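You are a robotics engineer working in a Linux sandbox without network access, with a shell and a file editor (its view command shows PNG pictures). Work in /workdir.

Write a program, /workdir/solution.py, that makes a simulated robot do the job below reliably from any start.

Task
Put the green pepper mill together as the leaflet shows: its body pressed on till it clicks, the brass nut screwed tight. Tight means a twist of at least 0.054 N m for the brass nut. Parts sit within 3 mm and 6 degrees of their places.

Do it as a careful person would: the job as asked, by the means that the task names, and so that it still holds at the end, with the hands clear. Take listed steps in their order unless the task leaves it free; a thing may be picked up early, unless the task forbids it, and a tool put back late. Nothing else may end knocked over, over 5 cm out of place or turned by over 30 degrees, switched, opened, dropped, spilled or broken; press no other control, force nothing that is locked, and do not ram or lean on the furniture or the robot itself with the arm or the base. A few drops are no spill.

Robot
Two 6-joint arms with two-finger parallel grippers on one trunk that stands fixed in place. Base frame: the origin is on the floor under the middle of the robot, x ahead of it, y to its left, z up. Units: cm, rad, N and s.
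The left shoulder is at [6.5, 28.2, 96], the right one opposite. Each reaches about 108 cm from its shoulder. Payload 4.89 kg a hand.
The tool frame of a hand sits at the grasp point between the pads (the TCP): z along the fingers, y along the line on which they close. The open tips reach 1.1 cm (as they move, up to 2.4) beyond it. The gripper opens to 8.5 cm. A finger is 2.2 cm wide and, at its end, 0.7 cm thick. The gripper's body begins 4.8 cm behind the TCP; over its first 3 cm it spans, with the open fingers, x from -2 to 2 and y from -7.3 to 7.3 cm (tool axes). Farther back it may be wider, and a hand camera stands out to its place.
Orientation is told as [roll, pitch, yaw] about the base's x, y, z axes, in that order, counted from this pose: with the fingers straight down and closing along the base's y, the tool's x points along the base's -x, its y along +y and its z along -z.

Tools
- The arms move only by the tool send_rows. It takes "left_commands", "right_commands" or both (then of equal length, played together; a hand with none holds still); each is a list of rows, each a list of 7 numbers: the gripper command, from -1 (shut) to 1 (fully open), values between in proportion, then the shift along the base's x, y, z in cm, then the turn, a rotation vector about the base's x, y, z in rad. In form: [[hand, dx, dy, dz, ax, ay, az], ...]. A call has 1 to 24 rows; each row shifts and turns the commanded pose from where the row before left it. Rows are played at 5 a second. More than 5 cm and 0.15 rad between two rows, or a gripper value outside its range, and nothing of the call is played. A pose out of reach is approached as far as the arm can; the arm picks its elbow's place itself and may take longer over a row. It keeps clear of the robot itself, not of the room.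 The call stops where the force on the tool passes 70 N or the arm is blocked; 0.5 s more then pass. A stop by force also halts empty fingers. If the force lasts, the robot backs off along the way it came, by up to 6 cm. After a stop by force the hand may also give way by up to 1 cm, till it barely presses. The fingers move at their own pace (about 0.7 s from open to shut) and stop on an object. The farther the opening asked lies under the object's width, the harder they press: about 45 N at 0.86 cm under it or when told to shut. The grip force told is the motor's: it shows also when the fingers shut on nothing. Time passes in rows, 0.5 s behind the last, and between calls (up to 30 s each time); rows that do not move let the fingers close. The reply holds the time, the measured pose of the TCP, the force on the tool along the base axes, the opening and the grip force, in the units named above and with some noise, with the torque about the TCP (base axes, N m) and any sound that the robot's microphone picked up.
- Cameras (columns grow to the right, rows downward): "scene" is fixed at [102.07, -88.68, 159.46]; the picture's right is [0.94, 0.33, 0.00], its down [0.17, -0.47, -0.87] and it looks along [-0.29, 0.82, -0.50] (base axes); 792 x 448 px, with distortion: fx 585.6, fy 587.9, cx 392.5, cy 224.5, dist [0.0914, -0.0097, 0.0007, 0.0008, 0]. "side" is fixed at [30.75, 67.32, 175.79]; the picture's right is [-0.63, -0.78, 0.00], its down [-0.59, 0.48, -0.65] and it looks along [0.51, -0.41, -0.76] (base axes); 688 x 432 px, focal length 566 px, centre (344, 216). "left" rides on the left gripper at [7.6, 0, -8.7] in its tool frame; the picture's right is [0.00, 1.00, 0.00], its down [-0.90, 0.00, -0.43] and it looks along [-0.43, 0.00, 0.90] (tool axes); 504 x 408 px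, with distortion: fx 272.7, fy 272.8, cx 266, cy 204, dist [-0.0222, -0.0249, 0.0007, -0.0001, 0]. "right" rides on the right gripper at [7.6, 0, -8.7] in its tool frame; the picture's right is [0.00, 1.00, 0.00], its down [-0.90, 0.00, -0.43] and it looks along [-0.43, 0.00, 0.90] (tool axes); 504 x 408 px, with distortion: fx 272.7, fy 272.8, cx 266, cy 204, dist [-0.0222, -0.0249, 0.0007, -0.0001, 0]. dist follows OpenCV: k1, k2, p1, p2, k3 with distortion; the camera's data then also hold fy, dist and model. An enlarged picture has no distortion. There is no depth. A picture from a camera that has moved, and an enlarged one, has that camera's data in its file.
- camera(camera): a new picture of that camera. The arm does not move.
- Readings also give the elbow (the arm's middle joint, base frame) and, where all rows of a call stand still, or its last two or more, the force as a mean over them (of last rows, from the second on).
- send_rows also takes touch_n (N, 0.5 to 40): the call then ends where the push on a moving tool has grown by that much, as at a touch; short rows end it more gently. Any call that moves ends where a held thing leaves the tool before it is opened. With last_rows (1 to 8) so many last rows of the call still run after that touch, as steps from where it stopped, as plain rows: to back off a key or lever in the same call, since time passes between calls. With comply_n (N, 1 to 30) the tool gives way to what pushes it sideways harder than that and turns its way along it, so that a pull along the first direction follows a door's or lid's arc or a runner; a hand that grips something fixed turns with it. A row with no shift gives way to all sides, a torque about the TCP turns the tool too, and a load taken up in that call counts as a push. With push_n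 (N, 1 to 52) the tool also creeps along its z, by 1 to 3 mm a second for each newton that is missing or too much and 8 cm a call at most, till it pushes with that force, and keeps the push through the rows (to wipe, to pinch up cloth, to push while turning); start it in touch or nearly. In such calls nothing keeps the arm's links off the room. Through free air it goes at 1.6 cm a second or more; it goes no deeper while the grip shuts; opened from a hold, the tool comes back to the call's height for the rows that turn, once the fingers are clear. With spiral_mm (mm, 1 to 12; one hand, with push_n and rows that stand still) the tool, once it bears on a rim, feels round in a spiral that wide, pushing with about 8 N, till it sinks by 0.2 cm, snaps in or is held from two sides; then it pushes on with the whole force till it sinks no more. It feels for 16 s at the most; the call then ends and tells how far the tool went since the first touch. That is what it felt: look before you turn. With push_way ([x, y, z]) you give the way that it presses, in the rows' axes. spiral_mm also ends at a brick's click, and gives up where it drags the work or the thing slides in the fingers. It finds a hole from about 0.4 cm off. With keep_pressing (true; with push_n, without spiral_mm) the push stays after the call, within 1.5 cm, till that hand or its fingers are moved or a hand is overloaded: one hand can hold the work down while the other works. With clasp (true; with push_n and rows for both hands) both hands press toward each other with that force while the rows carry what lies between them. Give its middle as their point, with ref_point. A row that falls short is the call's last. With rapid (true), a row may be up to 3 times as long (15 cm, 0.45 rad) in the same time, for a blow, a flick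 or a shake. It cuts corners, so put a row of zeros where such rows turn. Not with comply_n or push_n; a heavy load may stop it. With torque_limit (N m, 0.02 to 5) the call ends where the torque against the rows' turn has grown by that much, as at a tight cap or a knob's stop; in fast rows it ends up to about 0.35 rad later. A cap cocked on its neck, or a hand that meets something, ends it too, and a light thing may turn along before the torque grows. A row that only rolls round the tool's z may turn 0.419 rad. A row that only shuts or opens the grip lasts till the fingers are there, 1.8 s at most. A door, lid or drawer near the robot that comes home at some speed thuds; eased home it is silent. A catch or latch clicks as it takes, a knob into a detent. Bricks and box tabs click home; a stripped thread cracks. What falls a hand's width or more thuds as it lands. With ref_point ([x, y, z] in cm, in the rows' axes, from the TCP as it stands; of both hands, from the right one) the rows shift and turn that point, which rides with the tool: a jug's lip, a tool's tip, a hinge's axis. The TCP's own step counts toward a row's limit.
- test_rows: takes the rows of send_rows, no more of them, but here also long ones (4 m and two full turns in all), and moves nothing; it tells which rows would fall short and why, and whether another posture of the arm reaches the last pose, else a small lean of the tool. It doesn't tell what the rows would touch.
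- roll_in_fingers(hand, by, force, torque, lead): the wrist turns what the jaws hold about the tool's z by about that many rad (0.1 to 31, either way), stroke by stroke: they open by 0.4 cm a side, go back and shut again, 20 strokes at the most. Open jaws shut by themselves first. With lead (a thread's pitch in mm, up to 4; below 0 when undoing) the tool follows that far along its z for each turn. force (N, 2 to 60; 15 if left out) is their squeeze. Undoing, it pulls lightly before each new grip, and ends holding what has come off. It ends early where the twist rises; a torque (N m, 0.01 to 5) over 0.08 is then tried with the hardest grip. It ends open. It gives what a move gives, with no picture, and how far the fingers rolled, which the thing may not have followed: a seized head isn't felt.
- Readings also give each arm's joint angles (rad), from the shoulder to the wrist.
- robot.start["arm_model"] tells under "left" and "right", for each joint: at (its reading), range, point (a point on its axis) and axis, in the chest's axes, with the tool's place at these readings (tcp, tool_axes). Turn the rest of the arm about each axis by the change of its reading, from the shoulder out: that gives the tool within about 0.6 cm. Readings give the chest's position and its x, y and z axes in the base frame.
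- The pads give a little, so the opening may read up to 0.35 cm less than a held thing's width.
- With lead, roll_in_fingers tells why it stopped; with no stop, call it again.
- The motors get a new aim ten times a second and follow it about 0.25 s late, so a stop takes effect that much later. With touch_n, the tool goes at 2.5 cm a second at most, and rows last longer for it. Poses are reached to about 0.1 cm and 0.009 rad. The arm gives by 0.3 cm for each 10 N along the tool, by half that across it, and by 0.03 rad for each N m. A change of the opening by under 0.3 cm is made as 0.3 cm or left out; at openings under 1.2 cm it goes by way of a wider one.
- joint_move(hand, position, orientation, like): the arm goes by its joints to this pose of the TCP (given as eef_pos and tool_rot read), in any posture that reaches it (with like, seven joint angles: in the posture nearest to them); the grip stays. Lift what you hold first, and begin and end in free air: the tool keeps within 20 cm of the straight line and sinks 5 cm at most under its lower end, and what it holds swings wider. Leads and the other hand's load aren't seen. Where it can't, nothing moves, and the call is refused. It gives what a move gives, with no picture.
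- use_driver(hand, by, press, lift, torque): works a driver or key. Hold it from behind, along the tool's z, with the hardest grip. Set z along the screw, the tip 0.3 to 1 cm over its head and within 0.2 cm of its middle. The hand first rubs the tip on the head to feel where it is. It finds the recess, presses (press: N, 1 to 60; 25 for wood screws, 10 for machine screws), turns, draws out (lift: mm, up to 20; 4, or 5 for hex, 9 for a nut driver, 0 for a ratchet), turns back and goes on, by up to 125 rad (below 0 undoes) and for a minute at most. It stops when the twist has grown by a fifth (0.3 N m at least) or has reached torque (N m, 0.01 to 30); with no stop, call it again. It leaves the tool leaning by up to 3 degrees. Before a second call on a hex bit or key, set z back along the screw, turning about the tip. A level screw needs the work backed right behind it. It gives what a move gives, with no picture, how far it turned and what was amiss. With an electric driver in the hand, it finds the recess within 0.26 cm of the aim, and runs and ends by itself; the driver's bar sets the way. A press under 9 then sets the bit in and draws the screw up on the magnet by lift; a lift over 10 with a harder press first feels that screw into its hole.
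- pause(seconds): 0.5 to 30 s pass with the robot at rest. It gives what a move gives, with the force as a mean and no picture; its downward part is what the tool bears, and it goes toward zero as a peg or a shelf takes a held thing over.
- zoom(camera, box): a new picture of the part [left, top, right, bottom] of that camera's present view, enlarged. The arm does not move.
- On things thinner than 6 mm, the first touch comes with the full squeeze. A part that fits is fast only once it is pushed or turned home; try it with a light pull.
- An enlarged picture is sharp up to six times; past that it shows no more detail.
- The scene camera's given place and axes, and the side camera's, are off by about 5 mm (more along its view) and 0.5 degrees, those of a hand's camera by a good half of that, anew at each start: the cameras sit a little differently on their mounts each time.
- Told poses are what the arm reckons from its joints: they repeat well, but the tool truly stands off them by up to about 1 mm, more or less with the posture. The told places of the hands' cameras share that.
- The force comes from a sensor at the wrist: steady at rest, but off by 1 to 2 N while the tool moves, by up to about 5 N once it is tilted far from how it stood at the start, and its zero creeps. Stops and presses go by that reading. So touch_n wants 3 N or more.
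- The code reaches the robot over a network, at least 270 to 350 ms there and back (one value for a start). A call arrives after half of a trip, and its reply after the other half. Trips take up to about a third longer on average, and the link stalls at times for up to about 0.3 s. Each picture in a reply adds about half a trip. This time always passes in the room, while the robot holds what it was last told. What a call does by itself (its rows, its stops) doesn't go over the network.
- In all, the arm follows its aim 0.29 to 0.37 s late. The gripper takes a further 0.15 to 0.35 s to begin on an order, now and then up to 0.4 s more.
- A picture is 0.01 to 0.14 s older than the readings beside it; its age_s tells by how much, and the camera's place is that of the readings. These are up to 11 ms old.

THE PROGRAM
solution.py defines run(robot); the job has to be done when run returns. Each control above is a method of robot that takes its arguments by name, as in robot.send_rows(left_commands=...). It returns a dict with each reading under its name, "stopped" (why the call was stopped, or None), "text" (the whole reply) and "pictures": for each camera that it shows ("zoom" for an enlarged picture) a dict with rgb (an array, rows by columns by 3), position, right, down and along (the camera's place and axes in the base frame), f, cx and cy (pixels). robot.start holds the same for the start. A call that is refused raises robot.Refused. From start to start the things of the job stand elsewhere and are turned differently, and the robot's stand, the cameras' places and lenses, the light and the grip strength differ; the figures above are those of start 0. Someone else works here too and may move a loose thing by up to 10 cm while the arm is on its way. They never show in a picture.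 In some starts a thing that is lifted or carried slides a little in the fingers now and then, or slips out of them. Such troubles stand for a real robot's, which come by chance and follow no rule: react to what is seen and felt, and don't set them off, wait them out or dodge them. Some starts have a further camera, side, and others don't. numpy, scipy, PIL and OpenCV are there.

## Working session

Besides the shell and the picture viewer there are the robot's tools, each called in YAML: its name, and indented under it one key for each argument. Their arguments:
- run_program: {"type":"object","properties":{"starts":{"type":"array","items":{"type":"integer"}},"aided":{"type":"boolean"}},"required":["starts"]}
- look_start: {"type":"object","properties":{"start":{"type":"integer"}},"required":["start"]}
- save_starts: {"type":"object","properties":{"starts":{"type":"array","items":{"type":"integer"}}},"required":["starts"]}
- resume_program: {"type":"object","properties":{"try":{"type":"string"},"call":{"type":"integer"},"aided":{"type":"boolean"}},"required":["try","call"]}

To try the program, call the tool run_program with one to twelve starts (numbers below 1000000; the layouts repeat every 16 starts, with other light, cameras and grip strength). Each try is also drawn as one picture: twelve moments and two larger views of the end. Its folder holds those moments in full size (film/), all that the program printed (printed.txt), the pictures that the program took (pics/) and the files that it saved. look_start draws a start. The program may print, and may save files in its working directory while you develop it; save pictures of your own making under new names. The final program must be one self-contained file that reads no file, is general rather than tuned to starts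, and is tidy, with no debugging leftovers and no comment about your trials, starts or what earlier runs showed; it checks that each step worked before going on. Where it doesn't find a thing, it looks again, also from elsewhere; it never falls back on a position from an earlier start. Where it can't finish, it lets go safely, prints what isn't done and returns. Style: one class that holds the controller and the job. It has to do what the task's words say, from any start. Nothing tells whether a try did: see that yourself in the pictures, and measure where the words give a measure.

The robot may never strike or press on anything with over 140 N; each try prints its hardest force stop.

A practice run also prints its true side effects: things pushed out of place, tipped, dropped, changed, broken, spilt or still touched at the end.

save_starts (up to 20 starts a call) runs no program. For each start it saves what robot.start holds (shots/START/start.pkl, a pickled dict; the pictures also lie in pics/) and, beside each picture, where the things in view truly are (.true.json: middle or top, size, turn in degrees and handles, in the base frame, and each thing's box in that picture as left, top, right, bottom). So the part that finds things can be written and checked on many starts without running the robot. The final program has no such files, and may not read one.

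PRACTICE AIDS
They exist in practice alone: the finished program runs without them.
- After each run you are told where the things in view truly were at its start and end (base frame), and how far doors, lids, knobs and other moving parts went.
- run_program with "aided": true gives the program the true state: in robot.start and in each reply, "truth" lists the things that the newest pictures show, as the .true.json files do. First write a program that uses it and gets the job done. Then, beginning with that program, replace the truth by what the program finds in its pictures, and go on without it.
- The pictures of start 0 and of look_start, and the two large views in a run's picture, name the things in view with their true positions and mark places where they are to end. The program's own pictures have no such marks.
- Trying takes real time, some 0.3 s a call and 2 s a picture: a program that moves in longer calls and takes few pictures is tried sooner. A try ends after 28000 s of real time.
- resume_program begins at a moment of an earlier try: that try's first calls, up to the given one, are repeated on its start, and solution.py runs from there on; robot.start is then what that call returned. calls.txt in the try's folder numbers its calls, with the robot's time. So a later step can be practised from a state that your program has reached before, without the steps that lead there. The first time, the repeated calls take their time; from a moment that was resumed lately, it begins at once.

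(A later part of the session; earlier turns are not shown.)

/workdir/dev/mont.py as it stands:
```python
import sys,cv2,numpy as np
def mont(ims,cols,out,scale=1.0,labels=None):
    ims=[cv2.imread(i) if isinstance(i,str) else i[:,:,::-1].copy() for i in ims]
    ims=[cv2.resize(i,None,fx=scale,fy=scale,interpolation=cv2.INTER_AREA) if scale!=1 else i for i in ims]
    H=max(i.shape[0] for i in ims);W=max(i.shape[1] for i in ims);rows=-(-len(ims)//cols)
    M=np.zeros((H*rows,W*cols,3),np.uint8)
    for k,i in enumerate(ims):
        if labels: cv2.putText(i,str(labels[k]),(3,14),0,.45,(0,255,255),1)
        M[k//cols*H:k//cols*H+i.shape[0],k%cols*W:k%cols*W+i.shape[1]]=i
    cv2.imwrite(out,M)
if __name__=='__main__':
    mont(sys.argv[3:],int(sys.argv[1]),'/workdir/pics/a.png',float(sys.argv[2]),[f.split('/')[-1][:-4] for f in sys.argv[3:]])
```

```bash
cd /workdir && cat src/g_move* src/h_look*
```

```text
    def route(self, hand, goal):
        """Postures between which straight joint moves bring the tool to a pose without touching anything."""
        side, start = SIDE[hand], self.tool(hand)
        inward = unit((SHOULDER * [1, side, 1] - goal[:3, 3]) * [1, 1, 0])
        detours = [shift(*(back * inward + up * UP)) @ end @ shift(z=-out) for end in (start, goal) for back, up, out in
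                   ((0, 5, 0), (0, 12, 0), (0, 22, 0), (0, 0, 8), (8, 8, 0), (8, 18, 0), (18, 22, 0), (20, 8, 0))]
        nodes = joints_for(side, np.array([start, goal, HOME[hand], shift(18, -16 * side, 2) @ HOME[hand], *detours]))
        mixed = np.hstack([nodes[4:, :3], np.roll(nodes[4:, 3:], len(detours) // 2, 0)])
        name, held = self.held.get(hand, (None, None))
        other = OTHER[hand]
        risk = functools.partial(self.risk, hand, opening=self.opening(hand), things=without(self.things, name),
                                 load=[spheres_of(name, held)] if name else (),
                                 other=arm_spheres(other, joints_for(-side, self.tool(other)), self.opening(other)))
        if joint_room(nodes[1]) < 0.2:
            raise RuntimeError(f"the {hand} arm doesn't reach there")
        nodes = np.vstack([nodes, mixed])
        risks = risk(nodes)
        limit = max(4.0, 1.05 * risks[:2].max())
        nodes = nodes[risks <= limit]
        spans = length((nodes[:, None] - nodes) * JOINT_LEVER)
        costs, known = spans + 12.0, set()
        while True:
            totals, before = dijkstra(costs, indices=0, return_predecessors=True)
            if totals[1] > 1e6:
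                raise RuntimeError(f"there is no free way for the {hand} arm")
            path = [1]
            while path[0]:
                path.insert(0, before[path[0]])
            fresh = set(zip(path, path[1:])) - known
            if not fresh:
                return nodes[path]
            for a, b in fresh:
                risks = risk(np.linspace(nodes[a], nodes[b], 3 + int(spans[a, b] / 1.2)))
                costs[a, b] = 12 + spans[a, b] * (1 + 1.5 * risks.mean()) if risks.max() <= limit else 1e7
            known |= fresh

    # -------------------------------------------------------------- moving

    def act(self, control, **arguments):
        """Use a control of the robot, keep its readings, and notice when a part has left the fingers."""
        self.reading = getattr(self.robot, control)(**arguments)
        for hand, (name, _) in list(self.held.items()):
            if self.reading[hand + "_opening"] < 0.4 * WIDTH[name]:
                del self.held[hand]
                self.things.pop(name, None)
                raise RuntimeError(f"the {name} slipped out of the fingers")
        return self.reading

    def tool(self, hand):
        pose = shift(*(self.reading[hand + "_eef_pos"] + self.bias[hand]))
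        pose[:3, :3] = Rotation.from_euler("xyz", self.reading[hand + "_tool_rot"]).as_matrix()
        return pose @ DOWNWARD

    def opening(self, hand):
        return round(float(self.reading[hand + "_opening"]), 1)

    def send(self, hand, steps, **limits):
        """Play steps (shift and turn) with the grip as it is; tells whether they ran to their end."""
        rows = [[2 * self.asked[hand] / FULL_OPENING - 1, *map(float, step)] for step in steps]
        return not any(self.act("send_rows", **{hand + "_commands": rows[k:k + 24]}, **limits)["stopped"]
                       for k in range(0, len(rows), 24))

    def follow(self, hand, poses, **limits):
        steps = np.hstack([np.diff(poses[:, :3, 3], axis=0), rotation_between(poses[:-1], poses[1:])])
        return self.send(hand, steps, **limits)

    def slide(self, hand, goal, step=1.5, **limits):
        """Move the tool straight to a pose; tells whether it got there."""
        return self.follow(hand, straight(self.tool(hand), goal, step), **limits)

    def go(self, hand, goal):
        """Move the tool to a pose, round whatever is in the way."""
        postures = self.route(hand, goal)
        for start, end in zip(postures, postures[1:]):
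            for count in itertools.count(2):
                poses = arm_at(SIDE[hand], np.linspace(start, end, count))[0]
                if (length(np.diff(poses[:, :3, 3], axis=0)).max() < 3.5
                        and length(rotation_between(poses[:-1], poses[1:])).max() < 0.13):
                    break
            if not self.follow(hand, poses):
                raise RuntimeError(f"the {hand} arm was stopped: {self.reading['stopped']}")

    def set_opening(self, hand, width):
        if abs(width - self.asked[hand]) > 0.01:
            self.asked[hand] = min(width, FULL_OPENING)
            self.send(hand, np.zeros((1, 6)))

    def park(self, hand):
        if length(self.tool(hand)[:3, 3] - HOME[hand][:3, 3]) > 3:
            self.go(hand, HOME[hand])

    # ------------------------------------------------------------- looking

    def in_picture(self, hand, tools, points):
        """Pixel places, in the hand camera's own picture, of points seen from tool poses."""
        lens = self.robot.start["pictures"][hand]
        seen = mapped(self.mount[hand] @ inverted(tools), points)
        slopes = np.clip(seen[..., :2] / np.maximum(seen[..., 2:], 1), -1.1, 1.1)
        squared, (k1, k2) = dot(slopes, slopes)[..., None], lens.get("dist", (0, 0))[:2]
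        return slopes * (1 + k1 * squared + k2 * squared ** 2) * lens["f"] + [lens["cx"], lens["cy"]]

    def picture_size(self, hand):
        return np.array(self.robot.start["pictures"][hand]["rgb"].shape[1::-1])

    def load_solids(self, hand, tool):
        return [solid for name, held in [self.held.get(hand, (None, None))] if name
                for solid in solids_of({name: tool @ held})]

    def eye(self, hand, tools):
        return (tools @ inverted(self.mount[hand]))[..., :3, 3]

    def look(self, hand, points=None, margin=0.8):
        """A picture from a hand's camera, enlarged to some points or else of all that it sees."""
        size = self.picture_size(hand)
        centre = half = size / 2
        if points is not None:
            pixels = self.in_picture(hand, self.tool(hand), np.vstack([points + margin * way for way in np.eye(3)]
                                                                      + [points - margin * way for way in np.eye(3)]))
            low, high = np.clip(pixels.min(0), 0, size), np.clip(pixels.max(0), 0, size)
            half = half * np.clip(max((high - low) / size), 1 / 6, 1)
            centre = np.clip((low + high) / 2, half, size - half)
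        picture = self.robot.zoom(camera=hand, box=np.round([*(centre - half), *(centre + half)]).astype(int).tolist())
        picture = picture["pictures"]["zoom"]
        view = {key: picture[key] for key in ("rgb", "f", "cx", "cy")}
        view.update(told=camera_pose(picture), opening=self.opening(hand))
        self.correct(hand, view)
        self.bias[hand] = view["tool"][:3, 3] - self.reading[hand + "_eef_pos"]
        return view

    def correct(self, hand, view):
        """Give a view the camera's true pose, as far as it is known."""
        pose = shift(z=self.height_error[hand]) @ view["told"] @ self.camera_error[hand]
        tool = pose @ self.mount[hand]
        view.update(pose=pose, tool=tool, hiders=hand_solids(tool, view["opening"]) + self.load_solids(hand, tool))
        view["counter tones"] = self.counter_tones.get(hand)

    def visibility(self, hand, tool, targets):
        """The share of the targets' outsides that a hand's camera would see from a tool pose."""
        points = outline_of(targets)
        pixels = self.in_picture(hand, tool, points)
        seen = ((pixels > 8) & (pixels < self.picture_size(hand) - 8)).all(-1)
        lines = points[:, None] + (self.eye(hand, tool) - points)[:, None] * np.linspace(0.03, 0.9, 36)[:, None]
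        others = without(self.things, *targets, *(name for name, _ in self.held.values()))
        for solid in hand_solids(tool, self.opening(hand)) + self.load_solids(hand, tool) + solids_of(others) + self.furniture:
            seen &= distance(lines, solid).min(1) > 0
        return seen.mean()

    def go_to_see(self, hand, targets, near, ranges=(24, 30), unlike=None):
        """Bring the camera to where it sees the targets well, close to a tool pose; unlike is one to see them otherwise than."""
        points = outline_of(targets)
        centre = (points.min(0) + points.max(0)) / 2
        stances = [near - shift(*near[:3, 3]) + np.eye(4)]
        stances += [pointing(tilt, azimuth) for tilt in (0, 20, 40) for azimuth in range(0, 360, 30)]
        sights = [inverted(self.mount[hand]) @ shift(*(far * unit(np.array([across, down, 1]))))
                  for far in ranges for across in (-0.4, 0, 0.4) for down in (0.15, 0.4)]
        tools = np.array([shift(*centre) @ stance @ shift(*-sight[:3, 3]) for stance in stances for sight in sights])
        joints = joints_for(SIDE[hand], tools)
        name, held = self.held.get(hand, (None, None))
        costs = length((joints - joints_for(SIDE[hand], near)) * JOINT_LEVER) + 60 * length(rotation_between(tools, near))
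        costs += 25 * self.risk(hand, joints, self.opening(hand), without(self.things, name),
                                load=[spheres_of(name, held)] if name else ())
        if unlike is not None:
            apart = length(unit(self.eye(hand, tools) - centre) - unit(self.eye(hand, unlike) - centre))
            costs += 400 * np.maximum(0.6 - apart, 0)
        best = (400.0, None)
        for k in np.argsort(costs):
            if costs[k] < best[0]:
                best = min(best, (costs[k] + 150 * (1 - self.visibility(hand, tools[k], targets)), k))
        if best[1] is None:
            raise RuntimeError(f"the {hand} hand finds no place to look from")
        self.go(hand, tools[best[1]])

    def overview(self, hand):
        """Pictures of the whole counter from above."""
        views = []
        for x, y, tilt, azimuth in SURVEY:
            self.go(hand, shift(x, y * SIDE[hand], SURVEY_HEIGHT) @ pointing(tilt, azimuth * SIDE[hand]))
            views.append(self.look(hand))
        return views

    def calibrate_hand(self, hand):
        """Find how the camera sits, from the counter's grain and from the open fingers."""
        self.park(OTHER[hand])
        self.set_opening(hand, FULL_OPENING)
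        views = self.overview(hand)
        self.camera_error[hand], level, agreeing = calibrate(views, self.level)
        if agreeing < 40:
            self.camera_error[hand], level = np.eye(4), self.level
        elif not self.counter_tones:
            self.level = level
        self.height_error[hand] = self.level - level
        grid = level_grid(np.arange(68, 88, 0.5), np.arange(-20, 20, 0.5), self.level)
        self.counter_tones[hand] = np.median(np.concatenate(
            [values[valid] for values, valid in (from_above(view, tones(view), grid) for view in views)]), 0)
        tool = self.tool(hand)
        fingers = self.look(hand, mapped(tool, np.reshape(PAD_LINES, (-1, 3))), margin=0.8)
        found, support = fit(wire_shape(PAD_LINES), fingers["tool"], [dict(fingers, hiders=())], (0.4, 0.4, 0.4, 0, 0, 0))
        found = found if support > 0.5 else tool
        found[:3, :3] = tool[:3, :3]
        self.mount[hand] = inverted(fingers["pose"]) @ found
        for view in views:
            self.correct(hand, view)
        return views

    def take_stock(self):
        """Map the counter and find every part."""
        views = [view for hand in ("right", "left") for view in self.calibrate_hand(hand)]
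        bare = colour_map(views, "counter", self.level)
        self.edge, self.free_counter = counter_edge(bare), open_counter(bare)
        self.counter = [box(shift(self.edge + 39, 0, self.level / 2), (40, 200, self.level / 2))]
        self.furniture = [box(shift(self.edge + back + 20, 0, self.level), (20, 200, height))
                          for back, height in ((28, 9), (38, 30))]
        leaflet = leaflet_pose(views, self.level, self.edge)
        if leaflet is not None:
            self.furniture.append(tent(leaflet, *LEAFLET))
        for _, x, y, _ in sightings(views, "rack", self.level)[:1]:
            self.things["rack"] = shift(x, y, self.level)
        missing = [name for name in ("shaft", "body", "top", "foot", "guide", "ring", "nut", "spring")
                   if not self.identify("left", name, views)]
        for name in missing:
            self.find(name)

    def fit_part(self, name, pose, views, reach, tipping=0.0):
        """(pose, support) of a part near a pose; it stays at rest unless it may tip."""
        turning = 0.25 * reach if 10 < lean(pose) < 170 or name == "shaft" else 0.0
        return fit(turned_shape((name, 0.0)), pose, views, (reach, reach, 0.1 + tipping, tipping, tipping, turning),
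                   shift(*middle(name, pose)), solids_of(without(self.things, name, "rack")))

    def guesses(self, name, views):
        """For each place where a part may be, the poses that it may have there."""
        for _, x, y, yaw in sightings(views, name, self.level):
            lying = [rest for rest in rests(name) if 10 < lean(rest) < 170]
            if yaw is not None:
                poses = [turn("z", way) @ rest for rest in lying for way in (yaw, yaw + np.pi)]
            elif name == "shaft":
                poses = [shift(z=SHAFT_IN_RACK) @ turn("z", way) for way in np.radians([0, 22, 45, 67])]
            else:
                poses = [rest for rest in rests(name) if not 10 < lean(rest) < 170]
                poses += [turn("z", way) @ rest for rest in lying for way in AZIMUTHS[::2] if name != "body"]
            point = np.array([x, y, self.level + 1])
            taken = solids_of(without(self.things, name, "rack")) + self.furniture[2:]
            if x > self.edge - 2 and all(distance(point, solid) > 0 for solid in taken):
                yield [shift(x, y, self.level) @ pose for pose in poses]

    def identify(self, hand, name, views):
        """Look closely at the places where overviews show a part's colour; tells whether the part is there."""
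        best = (None, 0.0)
        for poses in self.guesses(name, views):
            target = {name: poses[0]}
            if self.visibility(hand, self.tool(hand), target) < 0.75:
                self.go_to_see(hand, target, self.tool(hand), ranges=(38, 44))
            view = self.look(hand, outline_of(target), margin=2.0)
            for count, pose in enumerate(poses):
                pose, support = self.fit_part(name, pose, [view], 0.8 if name == "body" else 0.5)
                best = max(best, (pose, support + 0.05 * (lean(pose) < 10)), key=lambda guess: guess[1])
                if count and best[1] > SURE and name != "shaft":
                    break
            if best[1] > SURE:
                break
        if best[1] > LIKELY:
            self.things[name] = best[0]
        return best[1] > LIKELY

    def find(self, name):
        """Search the counter for a part, with either hand."""
        for hand in sorted(SIDE, key=lambda hand: -self.tool(hand)[0, 3]):
            self.park(OTHER[hand])
            if self.identify(hand, name, self.overview(hand)):
                return
        raise RuntimeError(f"the {name} is nowhere to be seen")

    def track(self, hand, name, views, reach):
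        """Add a picture of a loose part to those taken of it, and update its pose."""
        views.append(self.look(hand, outline_of({name: self.things[name]}), margin=0.5 + reach))
        tipping = 0.1 * (self.is_on_mill(name, self.things[name]))
        pose, support = self.fit_part(name, self.things[name], views, reach, tipping)
        if self.fit_part(name, pose, views[-1:], 0.02)[1] < FAINT:
            del self.things[name]
            raise RuntimeError(f"the {name} isn't where it was")
        self.things[name] = pose

    def is_on_mill(self, name, pose):
        return bool(self.built) and name != "foot" and length((middle(name, pose) - self.things["foot"][:3, 3])[:2]) < 2

    def mill(self):
        return {name: self.things[name] for name in self.built}

    def track_mill(self, hand, views, reach):
        """Add a picture of the mill to those taken of it, and update its pose."""
        views.append(self.look(hand, outline_of(self.mill()), margin=0.3 + reach))
        shape = turned_shape(*((name, SEAT[name]) for name in self.built))
        others = without(self.things, *self.built, *(name for name, _ in self.held.values()))
        pose, support = fit(shape, self.things["foot"], views, (reach, reach, 0.1, 0, 0, 0.2 * ("shaft" in self.built)),
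                            hiders=solids_of(others))
        if support < FAINT:
            raise RuntimeError("the mill isn't where it was")
        self.things.update({name: pose @ shift(z=SEAT[name]) for name in self.built})

    def locate_mill(self, hand, near):
        """Measure the mill's place from two sides."""
        views = []
        for reach in (0.5, 0.2):
            self.go_to_see(hand, self.mill(), near, unlike=views[0]["tool"] if views else None)
            self.track_mill(hand, views, reach)
        return views

    def check_hold(self, hand):
        """See whether the held part has slid in the fingers, and if so how it sits now."""
        name, held = self.held[hand]
        points = outline_of({name: np.eye(4)}) * [1, 1, min(1, 8 / HEIGHT[name])]
        view = self.look(hand, mapped(self.tool(hand) @ held, points), margin=0.8)
        view["hiders"] = hand_solids(view["tool"], view["opening"])
        contact = view["tool"] @ shift(z=finger_reach(WIDTH[name]) - 0.8)
        (same, kept), (slid, moved) = (
            fit(turned_shape((name, 0.0)), view["tool"] @ held, [view], spread, contact, solids_of(self.mill()))
            for spread in ((0.015, 0.03, 0.015, 0.003, 0.003, 0.003), (0.35, 0.04, 0.35, 0.02, 0.2, 0.02)))
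        before, after = (mapped(pose, points) - view["pose"][:3, 3] for pose in (same, slid))
        has_slid = moved > kept + 0.08 and length(np.cross(unit(before), after)).max() > 0.15
        self.held[hand] = name, inverted(view["tool"]) @ (slid if has_slid else same)
        return has_slid
```

```bash
cd /workdir && cat src/i_steps* dev/addon.py dev/show.py dev/common.py dev/sub.py
```

```text
    # ------------------------------------------------------------ handling

    def pick(self, hand, name, hold):
        """Take a loose part with the tool at hold in the part's frame, and lift it."""
        self.park(OTHER[hand])
        self.set_opening(hand, WIDTH[name] + SLACK)
        ready, views = hold @ shift(z=-BACK_OFF), []
        self.go_to_see(hand, {name: self.things[name]}, self.things[name] @ ready, (18, 24), self.things[name] @ hold)
        self.track(hand, name, views, 0.6)
        self.go(hand, self.things[name] @ ready)
        self.track(hand, name, views, 0.3)
        self.slide(hand, self.things[name] @ ready)
        if not self.slide(hand, self.things[name] @ hold, 0.5, touch_n=6):
            raise RuntimeError(f"the hand met something on its way to the {name}")
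        self.track(hand, name, views, 0.1)
        self.slide(hand, self.things[name] @ hold)
        self.set_opening(hand, 0.0)
        if abs(self.opening(hand) - WIDTH[name]) > 0.45:
            del self.things[name]
            raise RuntimeError(f"the fingers didn't get the {name}")
        held = inverted(self.tool(hand)) @ self.things[name]
        self.held[hand] = name, shift(y=-middle(name, held)[1]) @ held
        self.check_hold(hand)
        rise = SHAFT_TIP + 2.5 + self.level - self.things[name][2, 3] if self.is_on_mill(name, self.things[name]) else 4
        self.slide(hand, shift(z=rise) @ self.tool(hand))

    def lower(self, hand, goal, careful):
        """Lower the held part to a pose until it touches; gives how far above the pose it stopped."""
        name, held = self.held[hand]
        tool = goal @ inverted(held)
        for height, step in (*careful, (-0.3, 0.12)):
            if height < self.tool(hand)[2, 3] - tool[2, 3]:
                if not self.slide(hand, shift(z=height) @ tool, step, touch_n=4):
                    break
        return (self.tool(hand) @ held)[2, 3] - goal[2, 3]

    def release(self, hand):
        """Open the fingers and draw the hand back."""
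        name, held = self.held.pop(hand)
        self.things[name] = self.tool(hand) @ held
        self.set_opening(hand, WIDTH[name] + SLACK)
        self.slide(hand, self.tool(hand) @ shift(z=-BACK_OFF))

    def put_down(self, hand, goal):
        """Set the held part on the counter."""
        self.check_hold(hand)
        name, held = self.held[hand]
        risk, goal = self.best_placing(hand, name, inverted(held), goal, self.things, False)
        if risk >= RISKY:
            raise RuntimeError(f"the {name} can't be set down there")
        self.go(hand, shift(z=4) @ goal @ inverted(held))
        self.check_hold(hand)
        self.lower(hand, goal, [(0.8, 0.5)])
        self.release(hand)
        self.things[name] = goal
        self.track(hand, name, [], 0.3)

    def put_on(self, hand):
        """Lower the held part to its seat on the mill."""
        self.check_hold(hand)
        name, held = self.held[hand]
        risk, seat = self.best_placing(hand, name, inverted(held), self.things["foot"] @ shift(z=SEAT[name]), self.things, True)
        if risk >= RISKY:
            raise RuntimeError(f"the {name} can't be put on as it is held")
        yaw, rise = heading(seat), rise_at_mill(name)

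        def goal(ahead=0.0, aside=0.0, twist=0.0):
            return (shift(*self.things["foot"][:3, 3]) @ turn("z", yaw) @ shift(ahead, aside, SEAT[name])
                    @ turn("z", twist))

        views = self.locate_mill(hand, shift(z=rise) @ seat @ inverted(held))
        self.go(hand, shift(z=rise) @ goal() @ inverted(held))
        self.check_hold(hand)
        self.slide(hand, shift(z=rise) @ goal() @ inverted(self.held[hand][1]))
        careful = [(rise - 2, 0.5), (max(rise - 5, 1.5), 0.15), (1.5, 0.5)]
        for offset in TWISTS if name == "top" else NUDGES:
            short = self.lower(hand, goal(*offset), careful)
            if short < 0.3:
                return self.release(hand)
            self.slide(hand, shift(z=0.4) @ self.tool(hand))
            self.check_hold(hand)
        raise RuntimeError(f"the {name} stays {short:.1f} cm above its seat")

    def is_seated(self, hand, name):
        """Look whether a part that was let go on the mill sits in its place; it counts as built if so."""
        seat = shift(*self.things["foot"][:3, 3]) @ turn("z", heading(self.things[name])) @ shift(z=SEAT[name])
        pose, support = self.fit_part(name, seat, [self.look(hand, outline_of({name: seat}))], 0.1, tipping=0.02 if name == "shaft" else 0.06)
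        if support < FAINT or lean(pose) > 5 or length(middle(name, pose) - middle(name, seat)) > 0.4:
            return False
        self.built.append(name)
        if name == "shaft":
            self.things["foot"] = seat @ shift(z=-SEAT[name])
        self.things[name] = self.things["foot"] @ shift(z=SEAT[name])
        return True

    # ------------------------------------------------------------- the job

    def place_foot(self):
        """Leave the foot where it stands if the mill can be built there, or else move it to a better site."""
        if "foot" not in self.things:
            self.find("foot")
        best = (self.site_risk(self.things["foot"]) - 3, None, None, None)
        for spot in self.free_spots("foot", 16):
            risk, hand, hold = self.best_way("foot", self.things, shift(*spot), on_mill=False)
            if hand:
                best = min(best, (risk + self.site_risk(shift(*spot)), hand, hold, shift(*spot)), key=lambda way: way[0])
        _, hand, hold, site = best
        if hand:
            self.pick(hand, "foot", hold)
            self.put_down(hand, site)
        self.built = ["foot"]

    def set_aside(self, name):
        """Move a part to where a hand can take it as the mill needs."""
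        seat = self.things["foot"] @ shift(z=SEAT[name])
        best = (RISKY, None, None, None)
        for spot in self.free_spots(name, 8):
            risk, hand, hold = self.best_way(name, self.things, shift(*spot), on_mill=False)
            if risk < best[0]:
                risk += self.best_way(name, dict(self.things, **{name: shift(*spot)}), seat)[0]
                best = min(best, (risk, hand, hold, shift(*spot)), key=lambda way: way[0])
        _, hand, hold, spot = best
        if not hand:
            raise RuntimeError(f"no hand can get at the {name}")
        self.pick(hand, name, hold)
        self.put_down(hand, spot)

    def add(self, name):
        """Bring a part to its seat on the mill."""
        if name not in self.things:
            self.find(name)
        seat = self.things["foot"] @ shift(z=SEAT[name])
        if not self.best_way(name, self.things, seat)[1]:
            self.set_aside(name)
        _, hand, hold = self.best_way(name, self.things, seat)
        if not hand:
            raise RuntimeError(f"the {name} can't be brought to the mill")
        self.pick(hand, name, hold)
        self.put_on(hand)
        if not self.is_seated(hand, name):
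            raise RuntimeError(f"the {name} doesn't sit right")

    def press_body(self):
        """Press on the body's rim with two fingertips until it clicks."""
        opening = 3.3
        press = shift(z=SEAT["body"] + HEIGHT["body"] + finger_reach(opening)) @ turn("z", AZIMUTHS) @ DOWNWARD
        options = []
        for hand in SIDE:
            joints = joints_for(SIDE[hand], shift(*self.things["foot"][:3, 3]) @ np.array([press, shift(z=8) @ press]))
            risks = self.risk(hand, joints, opening, without(self.things, *self.built)).max(0)
            travel = length((joints[1] - joints_for(SIDE[hand], self.tool(hand))) * JOINT_LEVER)
            options += [(cost, hand, k) for k, cost in enumerate(risks + 0.004 * travel)]
        _, hand, k = min(options)
        self.park(OTHER[hand])
        self.set_opening(hand, opening)
        self.go_to_see(hand, self.mill(), shift(*self.things["foot"][:3, 3] + 8 * UP) @ press[k])
        self.track_mill(hand, [], 0.4)
        pose = shift(*self.things["foot"][:3, 3]) @ press[k]
        self.go(hand, shift(z=8) @ pose)
        self.slide(hand, shift(z=0.6) @ pose, 0.5, touch_n=5)
        self.slide(hand, shift(z=-0.4) @ pose, 0.12, touch_n=4)
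        on_rim = abs(self.tool(hand)[2, 3] - pose[2, 3]) < 0.5
        clicked = on_rim and any(self.push(hand, force) for force in (32, 42))
        self.slide(hand, shift(z=8) @ pose)
        if not clicked:
            raise RuntimeError("the body didn't click")

    def push(self, hand, force):
        self.send(hand, np.zeros((12, 6)), push_n=force)
        return "snap" in self.reading["text"]

    def tighten(self):
        """Hold the top with one hand and screw the nut down with the other."""
        site = shift(*self.things["foot"][:3, 3])
        _, hand, over, hold = self.best_pair(site, self.things)
        if not hand:
            raise RuntimeError("the two hands can't both reach the mill")
        over, hold, holder = inverted(site) @ over, inverted(site) @ hold, OTHER[hand]
        self.park(hand)
        self.set_opening(holder, FULL_OPENING - 1)
        self.locate_mill(holder, site @ hold @ shift(z=-BACK_OFF))
        hold = shift(*self.things["foot"][:3, 3]) @ hold
        self.go(holder, hold @ shift(z=-BACK_OFF))
        if not self.slide(holder, hold, 0.5, touch_n=6):
            raise RuntimeError("the hand met something on its way to the top")
        self.set_opening(holder, 0.0)
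        if abs(self.opening(holder) - WIDTH["top"]) > 0.45:
            raise RuntimeError("the fingers didn't get the top")
        self.set_opening(hand, WIDTH["nut"] + SLACK)
        self.screw_nut(hand, over)
        self.set_opening(holder, FULL_OPENING - 1)
        self.slide(holder, self.tool(holder) @ shift(z=-BACK_OFF))

    def screw_nut(self, hand, over):
        over = shift(*self.things["foot"][:3, 3]) @ over
        self.go(hand, over @ shift(z=-4))
        views, nut = [], self.things["nut"]
        for way in (4, 0):
            self.slide(hand, shift(*(nut - self.things["nut"])[:3, 3]) @ over @ shift(z=-way), 0.5, touch_n=5)
            views.append(self.look(hand, outline_of({"nut": nut})))
            nut = self.fit_part("nut", nut, views, 0.2)[0]
        self.slide(hand, shift(*(nut - self.things["nut"])[:3, 3]) @ over)
        for _ in range(3):
            reply = self.act("roll_in_fingers", hand=hand, by=31.0, force=15, torque=0.08, lead=PITCH)
            P(reply["text"][-200:])
            if "twist" in reply["text"]:
                break
        self.set_opening(hand, 0.0)
        for k in range(12):
            self.send(hand, [[0, 0, 0, 0, 0, -0.06]] + [[0] * 6] * 3)
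            P(self.reading[hand + "_torque"], self.reading[hand + "_wrist_force"])
            if self.reading[hand + "_torque"][2] > 0.1:
                break
        self.send(hand, [[0, 0, 0, 0, 0, 0.06]] * 4)
        self.set_opening(hand, WIDTH["nut"] + SLACK)
        self.slide(hand, self.tool(hand) @ shift(z=-BACK_OFF))

    def recover(self):
        """After a failed step: set down what is held, and draw the hands back."""
        raise SystemExit

    def attempt(self, step, *arguments):
        for _ in range(5):
            try:
                return step(*arguments)
            except RuntimeError as trouble:
                print(f"Trouble: {trouble}.")
                self.recover()
        raise RuntimeError("no attempt is left")

    def assemble(self):
        self.attempt(self.take_stock)
        self.attempt(self.place_foot)
        for name in ORDER:
            self.attempt(self.add, name)
            if name == "body":
                self.attempt(self.press_body)
        self.attempt(self.tighten)
        for hand in SIDE:
            self.park(hand)


def run(robot):
    MillAssembler(robot).assemble()

# ---- development add-on
import pickle, time, traceback
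np.set_printoptions(precision=2, suppress=True, linewidth=200)
TRUE_NAME={'mill foot':'foot','mill shaft':'shaft','grinding ring':'ring','mill spring':'spring','green mill body':'body','shaft guide':'guide','green mill top':'top','brass nut':'nut','shaft rack':'rack'}
LOG=[]; TRUTH={}; FITS=[]
DBG=open('dbg.txt','w')
def P(*a): print(*a,file=DBG,flush=True)
_print=print
def print(*a,**k):
    _print(*a,**k)
    if not k: _print(*a,file=DBG,flush=True)
_fit=fit
def fit(shape,pose,views,spread,pivot=None,hiders=()):
    out=_fit(shape,pose,views,spread,pivot,hiders)
    FITS.append(out[1])
    v=views[-1]
    if 'idx' in v:
        pts=shown_edges(shape,out[0],v,hiders)[0]; c,r,_=project(v,pts)
        e=LOG[v['idx']]
        if out[1]>=e.get('support',-1)-.0: e['support']=out[1]; e['edge']=np.c_[c,r].astype(np.float32)
    return out
class Spy:
    def __init__(s,robot): s._r=robot; s.start=robot.start; s.Refused=robot.Refused; s.n=0
    def __getattr__(s,k):
        f=getattr(s._r,k)
        def g(**a):
            r=f(**a); s.n+=1
            tr=r.get('truth')
            if tr:
                for t in (tr['things'] if isinstance(tr,dict) else tr):
                    if t['name'] in TRUE_NAME: TRUTH[TRUE_NAME[t['name']]]=dict(t,n=s.n)
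            if 'heard' in r['text']: P('      heard',r['text'].split('heard')[1][:60].split('\n')[0])
            if r.get('stopped') and 'as much as was asked' not in r['stopped']: P('      stopped',k,r['stopped'][:150])
            return r
        return g
class Dev(MillAssembler):
    tag=''
    def T(s): return f"[{s.robot.n}|{s.reading['t']:.0f}]"
    def err(s,name,pose=None):
        t=TRUTH.get(name)
        if not t: return ''
        pose=s.things.get(name) if pose is None else pose
        if pose is None: return f"true {t['centre']}"
        return f"err{middle(name,pose)-t['centre']} lean {lean(pose):.0f}/{t.get('tilt')}"+('' if t['n']==s.robot.n else ' (old)')
    def look(s,hand,things=None,margin=.8):
        v=super().look(hand,things,margin); v['idx']=len(LOG)
        LOG.append(dict({k:v[k] for k in ('f','cx','cy','told','pose','tool','opening','counter tones')},jpg=cv2.imencode('.png',v['rgb'])[1],hand=hand,n=s.robot.n,tag=traceback.extract_stack()[-2].name,truth=dict(TRUTH),things=dict(s.things),held=dict(s.held),built=list(s.built)))
        return v
    def identify(s,hand,name,views):
        del FITS[:]; n=len(LOG); ok=super().identify(hand,name,views)
        P(s.T(),'identify',name,ok,f'#{n}+{len(LOG)-n}',np.sort(FITS)[::-1][:3],s.err(name)); return ok
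    def track(s,hand,name,views,reach):
        del FITS[:]
        try: super().track(hand,name,views,reach)
        finally: P('    track',f'#{len(LOG)-1}',np.array(FITS),s.err(name))
    def track_mill(s,hand,views,reach):
        del FITS[:]; b=s.things['foot']
        try: super().track_mill(hand,views,reach)
        finally: P('    mill',f'#{len(LOG)-1}',np.array(FITS),'moved',(s.things['foot']-b)[:3,3],s.err('foot'))
    def check_hold(s,hand):
        del FITS[:]; b=s.held[hand][1]; r=super().check_hold(hand); n,a=s.held[hand]
        P('    hold',f'#{len(LOG)-1}',np.array(FITS),'SLID' if r else '',middle(n,a)-middle(n,b),f'{np.degrees(length(rotation_between(a,b))):.1f}',s.err(n,s.tool(hand)@a)); return r
    def pick(s,hand,name,hold):
        t=s.things[name]@hold
        P(s.T(),'pick',name,hand,f'tilt {180-lean(hold):.0f} world {180-lean(t):.0f}',t[:3,3]); super().pick(hand,name,hold); P('    opening',s.reading[hand+'_opening'],s.reading[hand+'_grip_force'])
    def lower(s,hand,goal,careful):
        r=super().lower(hand,goal,careful); P('  ',s.T(),f'lowered, short {r:.2f}',s.reading[hand+'_wrist_force'],goal[:3,3]); return r
    def is_seated(s,hand,name):
        del FITS[:]; r=super().is_seated(hand,name); P('  ',s.T(),'seated',name,r,f'#{len(LOG)-1}',np.array(FITS),s.err(name)); return r
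    def attempt(s,step,*a):
        P(s.T(),'==',step.__name__,*a); r=super().attempt(step,*a)
        pickle.dump({k:v for k,v in s.__dict__.items() if k not in('robot','reading')},open(f'state{s.robot.n}.pkl','wb')); return r
def run(robot):
    job=Dev(Spy(robot))
    try: job.assemble()
    except SystemExit: pass
    finally: pickle.dump(LOG,open('log.pkl','wb'))
# usage: show.py run idx [idx...]  -> pics/a.png with fitted edges
import sys,pickle,cv2,numpy as np
sys.path.insert(0,'/workdir/dev'); from mont import mont
a=sys.argv[1:]; ims=[]; lab=[]; raw=False
for x in a:
    if x=='raw': raw=True; continue
    if not x.replace('-','').isdigit(): L=pickle.load(open(f'/workdir/runs/{x}/log.pkl','rb')); run=x; continue
    e=L[int(x)]; im=(255*(cv2.imdecode(e['jpg'],1)/255.)**.75).astype(np.uint8)
    for c,r in e.get('edge',()) if not raw else (): cv2.circle(im,(int(c*16),int(r*16)),16,(255,0,0),-1,cv2.LINE_AA,4)
    ims.append(im); lab.append(f"{run[4:]} #{x} {e['hand'][0]} {e['tag'][:26]} {e.get('support',0):.2f}")
n=len(ims); mont(ims,min(n,3) if n<7 else 4,'/workdir/pics/a.png',1 if n<7 else .75,lab)
import pickle,sys,time,glob
sys.path.insert(0,'/workdir/dev')
from mont import mont
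for f in sorted(glob.glob('/workdir/src/[a-e]_*.py')): exec(compile(open(f).read(),f,'exec'))
np.set_printoptions(precision=2,suppress=True,linewidth=170)
def asview(p,fix=np.eye(4)):
    v=dict(p); T=np.eye(4); T[:3,:]=np.stack([p['right'],p['down'],p['along'],p['position']],-1)
    T[:3,:3]=Rotation.from_matrix(T[:3,:3]).as_matrix()
    v['told']=T; v['pose']=T@fix
    if 'tool' not in v:
        v['hand']=h=p['cam']
        if h in SIDE: P,R,o=p['arm_'+h]; t=np.eye(4); t[:3,:3]=R; t[:3,3]=P; v['tool']=t; v['opening']=o
    if p.get('dist') is not None:
        K=np.array([[p['f'],0,p['cx']-.5],[0,p.get('fy',p['f']),p['cy']-.5],[0,0,1]]); K2=K.copy(); K2[1,1]=p['f']
        v['rgb']=cv2.undistort(p['rgb'],K,np.array(p['dist']),None,K2)
    return v
def load(r): return [asview(p) for p in pickle.load(open(f'/workdir/runs/{r}/log.pkl','rb'))]
def overlay(v,shape,pose,hiders=(),scale=1,gamma=.75,col=(255,0,0)):
    im=(255*(v['rgb']/255.)**gamma).astype(np.uint8)
    if scale!=1: im=cv2.resize(im,None,fx=scale,fy=scale,interpolation=cv2.INTER_CUBIC)
    P,_=shown_edges(shape,pose,v,hiders); c,r,_=project(v,P)
    for a,b in zip(c,r): cv2.circle(im,(int(((a+.5)*scale-.5)*16),int(((b+.5)*scale-.5)*16)),20,col,-1,cv2.LINE_AA,4)
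    return im
NAME={'mill foot':'foot','mill shaft':'shaft','grinding ring':'ring','mill spring':'spring','green mill body':'body','shaft guide':'guide','green mill top':'top','brass nut':'nut','shaft rack':'rack'}
def survey(s):
    cal=pickle.load(open('/workdir/dev/cal.pkl','rb')); l=load(f'016_start{s}')
    for v in l: v['pose']=v['told']@cal[s,v['hand'],'full'][0]
    return [v for v in l if v['tag'].startswith('full')],l[-1]['truth']
def log(r):
    L=pickle.load(open(f'/workdir/runs/{r}/log.pkl','rb'))
    for v in L:
        v['rgb']=cv2.imdecode(v['jpg'],1); v['hiders']=hand_solids(v['tool'],v['opening'])
    return L
def crop(im,c,r,half,scale=1):
    im=np.pad(im,((half,half),(half,half),(0,0))); c,r=int(np.clip(c,0,im.shape[1]-2*half)),int(np.clip(r,0,im.shape[0]-2*half)); return im[r:r+2*half,c:c+2*half]
def job_from(run,n,tools=None,openings=None):
    g=globals()
    exec(''.join(open(f).read() for f in sorted(glob.glob('/workdir/src/[f-z]_*.py'))),g)
    J=g['MillAssembler'].__new__(g['MillAssembler']); J.__dict__.update(pickle.load(open(f'/workdir/runs/{run}/state{n}.pkl','rb')))
    class R: start=pickle.load(open('/workdir/shots/0/start.pkl','rb'))
    J.robot=R; J.T=dict(HOME); J.O=dict.fromkeys(SIDE,8.5); J.tool=lambda h:J.T[h]; J.opening=lambda h:J.O[h]
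    return J
def sub(f,*pairs):
    s=open(f).read()
    for a,b in pairs:
        assert a in s,(f,a)
        s=s.replace(a,b)
    open(f,'w').write(s)
```

```bash
cd /workdir && ls runs | tail -20; cat runs/019_start10/dbg.txt | cut -c1-170; cat dev/t_hold.py
```

```text
015_start13
015_start14
015_start15
015_start8
015_start9
016_start16
016_start17
016_start18
016_start19
016_start20
016_start21
016_start25
016_start31
017_start1
017_start10
018_start1
018_start10
019_start1
019_start10
020_start10
[0|0] == take_stock
[30|54] identify shaft True #12+3 [0.49 0.49 0.48] err[ 0.09 -0.06  0.11] lean 0/0
[35|60] identify body True #15+3 [0.71 0.21 0.21] err[ 0.04 -0.03  0.2 ] lean 0/0
[36|60] identify top True #18+1 [0.66 0.21] err[ 0.02 -0.02  0.26] lean 0/0
[37|60] identify foot True #19+1 [0.71 0.39] err[ 0.07 -0.06  0.21] lean 0/0
[38|60] identify guide True #20+1 [0.72 0.52] err[0.09 0.   0.17] lean 0/0
[39|60] identify ring True #21+1 [0.89 0.5 ] err[ 0.07 -0.04  0.17] lean 0/0
[40|60] identify nut True #22+1 [0.7 0.6] err[ 0.22 -0.05  0.11] lean 0/0
[41|60] identify spring True #23+1 [0.7 0.7] err[ 0.32 -0.44 -0.02] lean 0/0
[41|60] == place_foot
[41|60] == add shaft
[41|60] pick shaft right tilt 40 world 40 [79.11 -4.43 98.74]
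    track #24 [0.46 0.46] err[ 0.23 -0.17  0.16] lean 0/0
    track #25 [0.46 0.49] err[ 0.21 -0.18  0.15] lean 0/0
    track #26 [0.46 0.47] err[ 0.2  -0.19  0.15] lean 0/0
    hold #27 [0.49 0.52]  [ 0.01 -0.02  0.  ] 0.1 err[ 0.2  -0.21  0.17] lean 0/0
    opening 0.59 36.0
    hold #28 [0.53 0.51]  [0. 0. 0.] 0.1 err[ 0.17 -0.21  0.14] lean 0/0
    mill #29 [0.8] moved [ 0.   -0.1  -0.04] err[ 0.08 -0.16  0.17] lean 0/0
    mill #30 [0.75] moved [ 0.12  0.03 -0.03] err[ 0.2  -0.14  0.14] lean 0/0
    hold #31 [0.49 0.53]  [0. 0. 0.] 0.1 err[ 0.13 -0.15  0.11] lean 0/0
   [66|112] lowered, short -0.05 [-1.2, -1.3, -0.1] [64.   -4.04 90.7 ]
   [69|115] seated shaft True #32 [0.66] err[ 0.2  -0.14  0.1 ] lean 0/0
[69|115] == add ring
[69|115] pick ring right tilt 42 world 42 [61.52 14.68 93.64]
    track #33 [0.92 0.92] err[ 0.11 -0.11  0.15] lean 0/0
    track #34 [0.89 0.9 ] err[ 0.17 -0.13  0.15] lean 0/0
    track #35 [0.85 0.82] err[ 0.16 -0.12  0.15] lean 0/0
    hold #36 [0.8  0.81]  [-0.01 -0.01 -0.  ] 0.1 err[ 0.2  -0.17  0.15] lean 0/0
    opening 3.56 37.8
    hold #37 [0.7  0.72]  [-0.01 -0.01  0.  ] 0.1 err[ 0.21 -0.07  0.19] lean 0/0
    mill #38 [0.44] moved [-0.12 -0.01  0.05] err[ 0.08 -0.14  0.19] lean 0/0
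    mill #39 [0.44] moved [ 0.07  0.01 -0.03] err[ 0.15 -0.14  0.16] lean 0/0
    hold #40 [0.7 0.7]  [-0.    0.01  0.  ] 0.0 err[ 0.18 -0.07  0.18] lean 0/0
   [96|166] lowered, short -0.02 [-0.7, -0.6, 0.0] [63.95 -4.04 91.76]
   [99|169] seated ring True #41 [0.94] err[ 0.25 -0.14  0.16] lean 0/0
[99|169] == add spring
[99|169] pick spring right tilt 42 world 42 [ 66.01 -19.16  93.25]
    track #42 [0.72 0.76] err[ 0.65 -0.4  -0.14] lean 0/0
    track #43 [0.71 0.72] err[ 0.21 -0.18  0.12] lean 0/0
    track #44 [0.73 0.76] err[ 0.2  -0.18  0.12] lean 0/0
    hold #45 [0.84 0.84]  [-0.02 -0.   -0.01] 0.0 err[ 0.2  -0.14  0.15] lean 0/0
    opening 1.49 38.0
    hold #46 [0.82 0.78]  [-0.02 -0.   -0.01] 0.0 err[ 0.17 -0.12  0.19] lean 0/0
    mill #47 [0.47] moved [-0.07  0.    0.01] err[ 0.08 -0.14  0.17] lean 0/0
    mill #48 [0.45] moved [ 0.05  0.01 -0.02] err[ 0.13 -0.13  0.16] lean 0/0
    hold #49 [0.83 0.84]  [-0.01 -0.   -0.01] 0.0 err[ 0.13 -0.06  0.22] lean 0/0
   [123|214] lowered, short 0.03 [-1.2, -0.7, 0.3] [63.93 -4.03 93.36]
   [126|217] seated spring True #50 [0.73] err[ 0.23 -0.13  0.16] lean 0/0
[126|217] == add body
[126|217] pick body left tilt 50 world 50 [79.64 13.74 97.39]
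    track #51 [0.79 0.79] err[0.1  0.05 0.12] lean 0/0
    track #52 [0.77 0.81] err[0.1  0.05 0.13] lean 0/0
    track #53 [0.73 0.72] err[0.11 0.05 0.13] lean 0/0
    hold #54 [0.52 0.78]  [-0.01  0.01  0.01] 0.2 err[ 0.01 -0.    0.14] lean 0/0
    opening 4.32 37.8
    hold #55 [0.53 0.79]  [-0.   -0.01  0.  ] 0.1 err[ 0.03 -0.    0.12] lean 0/0
    mill #56 [0.52] moved [-0.04  0.11  0.01] err[ 0.09 -0.02  0.16] lean 0/0
    mill #57 [0.5] moved [-0.02  0.    0.01] err[ 0.07 -0.02  0.17] lean 0/0
    hold #58 [0.57 0.79] SLID [-0.13  0.01  0.05] 4.0 err[ 0.11 -0.07  0.18] lean 4/3
   [155|280] lowered, short 0.08 [2.1, -0.6, -0.3] [63.87 -3.92 91.82]
   [158|284] seated body True #59 [0.75] err[ 0.07 -0.02  0.12] lean 0/0
[158|284] == press_body
    mill #60 [0.59] moved [-0.03 -0.02  0.09] err[ 0.04 -0.04  0.26] lean 0/0
      heard : snap
      stopped send_rows stopped in row 3 (left hand): the held thing left the tool; the commanded pose is now the measured one
[168|307] == add guide
[168|307] pick guide left tilt 20 world 20 [64.19  4.23 94.6 ]
    track #61 [0.81 0.81] err[0.04 0.07 0.18] lean 0/0
    track #62 [0.78 0.76] err[0.09 0.04 0.14] lean 0/0
    track #63 [0.76 0.84] err[0.08 0.05 0.14] lean 0/0
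    hold #64 [0.8  0.82]  [ 0.02 -0.01  0.01] 0.1 err[0.05 0.05 0.15] lean 0/1
    opening 1.81 37.4
    hold #65 [0.75 0.77]  [ 0.01  0.   -0.  ] 0.1 err[0.04 0.08 0.19] lean 0/1
    mill #66 [0.46] moved [ 0.19 -0.01 -0.16] err[ 0.24 -0.05  0.1 ] lean 0/0
    mill #67 [0.38] moved [-0.12 -0.01  0.07] err[ 0.12 -0.06  0.17] lean 0/0
    hold #68 [0.76 0.77]  [0.01 0.   0.  ] 0.0 err[0.09 0.01 0.14] lean 0/1
   [195|357] lowered, short -0.02 [0.5, 0.0, 0.4] [ 63.92  -3.96 101.77]
   [198|361] seated guide True #69 [0.75] err[0.12 0.04 0.12] lean 0/0
[198|361] == add top
[198|361] pick top right tilt 20 world 20 [72.   13.74 93.17]
    track #70 [0.77 0.77] err[ 0.18 -0.12  0.2 ] lean 0/0
    track #71 [0.72 0.71] err[ 0.17 -0.14  0.21] lean 0/0
    track #72 [0.67 0.62] err[ 0.17 -0.14  0.21] lean 0/0
    hold #73 [0.6  0.61]  [ 0.01 -0.    0.  ] 0.0 err[ 0.17 -0.15  0.21] lean 0/0
    opening 5.43 37.7
    hold #74 [0.69 0.7 ]  [-0.01 -0.   -0.  ] 0.0 err[ 0.17 -0.13  0.22] lean 0/0
    mill #75 [0.43] moved [-0.16 -0.06 -0.03] err[-0.04 -0.12  0.13] lean 0/0
    mill #76 [0.42] moved [ 0.26 -0.03  0.02] err[ 0.22 -0.15  0.15] lean 0/0
    hold #77 [0.66 0.68]  [ 0.01  0.   -0.  ] 0.0 err[ 0.22 -0.12  0.17] lean 0/1
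   [225|416] lowered, short 0.01 [-0.4, -0.3, 0.4] [ 64.02  -4.05 103.25]
   [228|419] seated top True #78 [0.71] err[ 0.22 -0.15  0.15] lean 0/0
[228|419] == add nut
[228|419] pick nut right tilt 0 world 0 [74.32  5.15 92.92]
    track #79 [0.74 0.74] err[ 0.22 -0.1   0.15] lean 0/0
    track #80 [0.68 0.71] err[ 0.28 -0.16  0.11] lean 0/0
    track #81 [0.72 0.82] err[ 0.28 -0.17  0.12] lean 0/0
    hold #82 [0.89 0.9 ]  [-0.  0. -0.] 0.1 err[ 0.29 -0.15  0.13] lean 0/0
    opening 2.13 38.1
    hold #83 [0.85 0.85]  [-0.   -0.01 -0.  ] 0.0 err[ 0.25 -0.15  0.11] lean 0/0
    mill #84 [0.49] moved [ 0.   -0.   -0.01] err[ 0.23 -0.15  0.14] lean 0/0
    mill #85 [0.51] moved [-0.01  0.   -0.03] err[ 0.22 -0.15  0.11] lean 0/0
    hold #86 [0.87 0.88]  [ 0. -0.  0.] 0.1 err[ 0.13 -0.15  0.13] lean 0/0
   [252|463] lowered, short 0.06 [-0.4, -0.1, 1.1] [ 64.02  -4.05 108.11]
   [255|466] seated nut True #87 [0.83] err[ 0.32 -0.15  0.11] lean 0/0
[255|466] == tighten
    mill #88 [0.39] moved [-0.07  0.04  0.  ] err[ 0.15 -0.11  0.11] lean 0/0
    mill #89 [0.41] moved [0.03 0.01 0.07] err[ 0.17 -0.09  0.18] lean 0/0
, 2.087, 4.122, 1.36, -0.017]
right_elbow: [27.1, -34.59, 132.1]
chest position: [-0.02, -0.02, 96.02]
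chest axes: [[1.0, 0.0, 0.0], [0.0, 1.0, 0.0], [0.0, 0.0, 1.0]]
fingers rolled: 18.326
strokes: 7
, 2.087, 4.122, 1.36, -0.017]
right_elbow: [27.1, -34.59, 132.1]
chest position: [-0.02, -0.02, 96.02]
chest axes: [[1.0, 0.0, 0.0], [0.0, 1.0, 0.0], [0.0, 0.0, 1.0]]
fingers rolled: 15.708
strokes: 6
      stopped roll_in_fingers the twist at the wrist rose to the torque asked for
2.1]
chest position: [-0.02, -0.02, 96.02]
chest axes: [[1.0, 0.0, 0.0], [0.0, 1.0, 0.0], [0.0, 0.0, 1.0]]
fingers rolled: 4.049
strokes: 4
stopped: the twist at the wrist rose to the torque asked for
[0.06, 0.11, 0.06] [0.7, -0.6, 0.4]
[0.09, 0.03, 0.11] [0.1, -0.8, 0.3]
exec(open('/workdir/dev/common.py').read())
for r in sys.argv[1:]:
    L=log(r); print(r); cur=None
    for i,v in enumerate(L):
        if v['tag']!='check_hold': continue
        n,h=v['held'][v['hand']]; sh=turned_shape((n,0.)); contact=v['tool']@shift(z=finger_reach(WIDTH[n])-.8)
        if L[i-1]['tag']=='track':
            P,s=fit(sh,v['tool']@h,[v],(0.015, 0.05, 0.015, 0.003, 0.003, 0.003),contact); h0=inverted(v['tool'])@P; imp=imprint(sh,P,v); k=0
            t0=mapped(inverted(v['tool']),np.array([v['truth'][n]['centre']]))[0]
        k+=1
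        if k>3: continue
        o=[]
        for m in (sh,imp):
            _,s0=fit(m,v['tool']@h0,[v],(0.01, 0.02, 0.01, 0.002, 0.002, 0.002),contact)
            P,s=fit(m,v['tool']@h0,[v],(0.35, 0.04, 0.35, 0.02, 0.15, 0.02),contact); a=inverted(v['tool'])@P
            o.append(f"{s0:.2f} {s:.2f} {((a-h0)[:3,3]@h0[:3,:3])@(h0[:3,:3].T@np.stack([np.cross([0,1,0],h0[:3,2]),[0,1,0],h0[:3,2]],1))} {np.degrees(rotation_between(h0,a)[1]):5.1f}")
        t=mapped(inverted(v['tool']),np.array([v['truth'][n]['centre']]))[0]-t0
        print(f'  {i} {n:6}',' | '.join(o),'| true',np.array([t@np.cross([0,1,0],h0[:3,2]),t@h0[:3,2]]).round(1),v['truth'][n]['tilt'])
```

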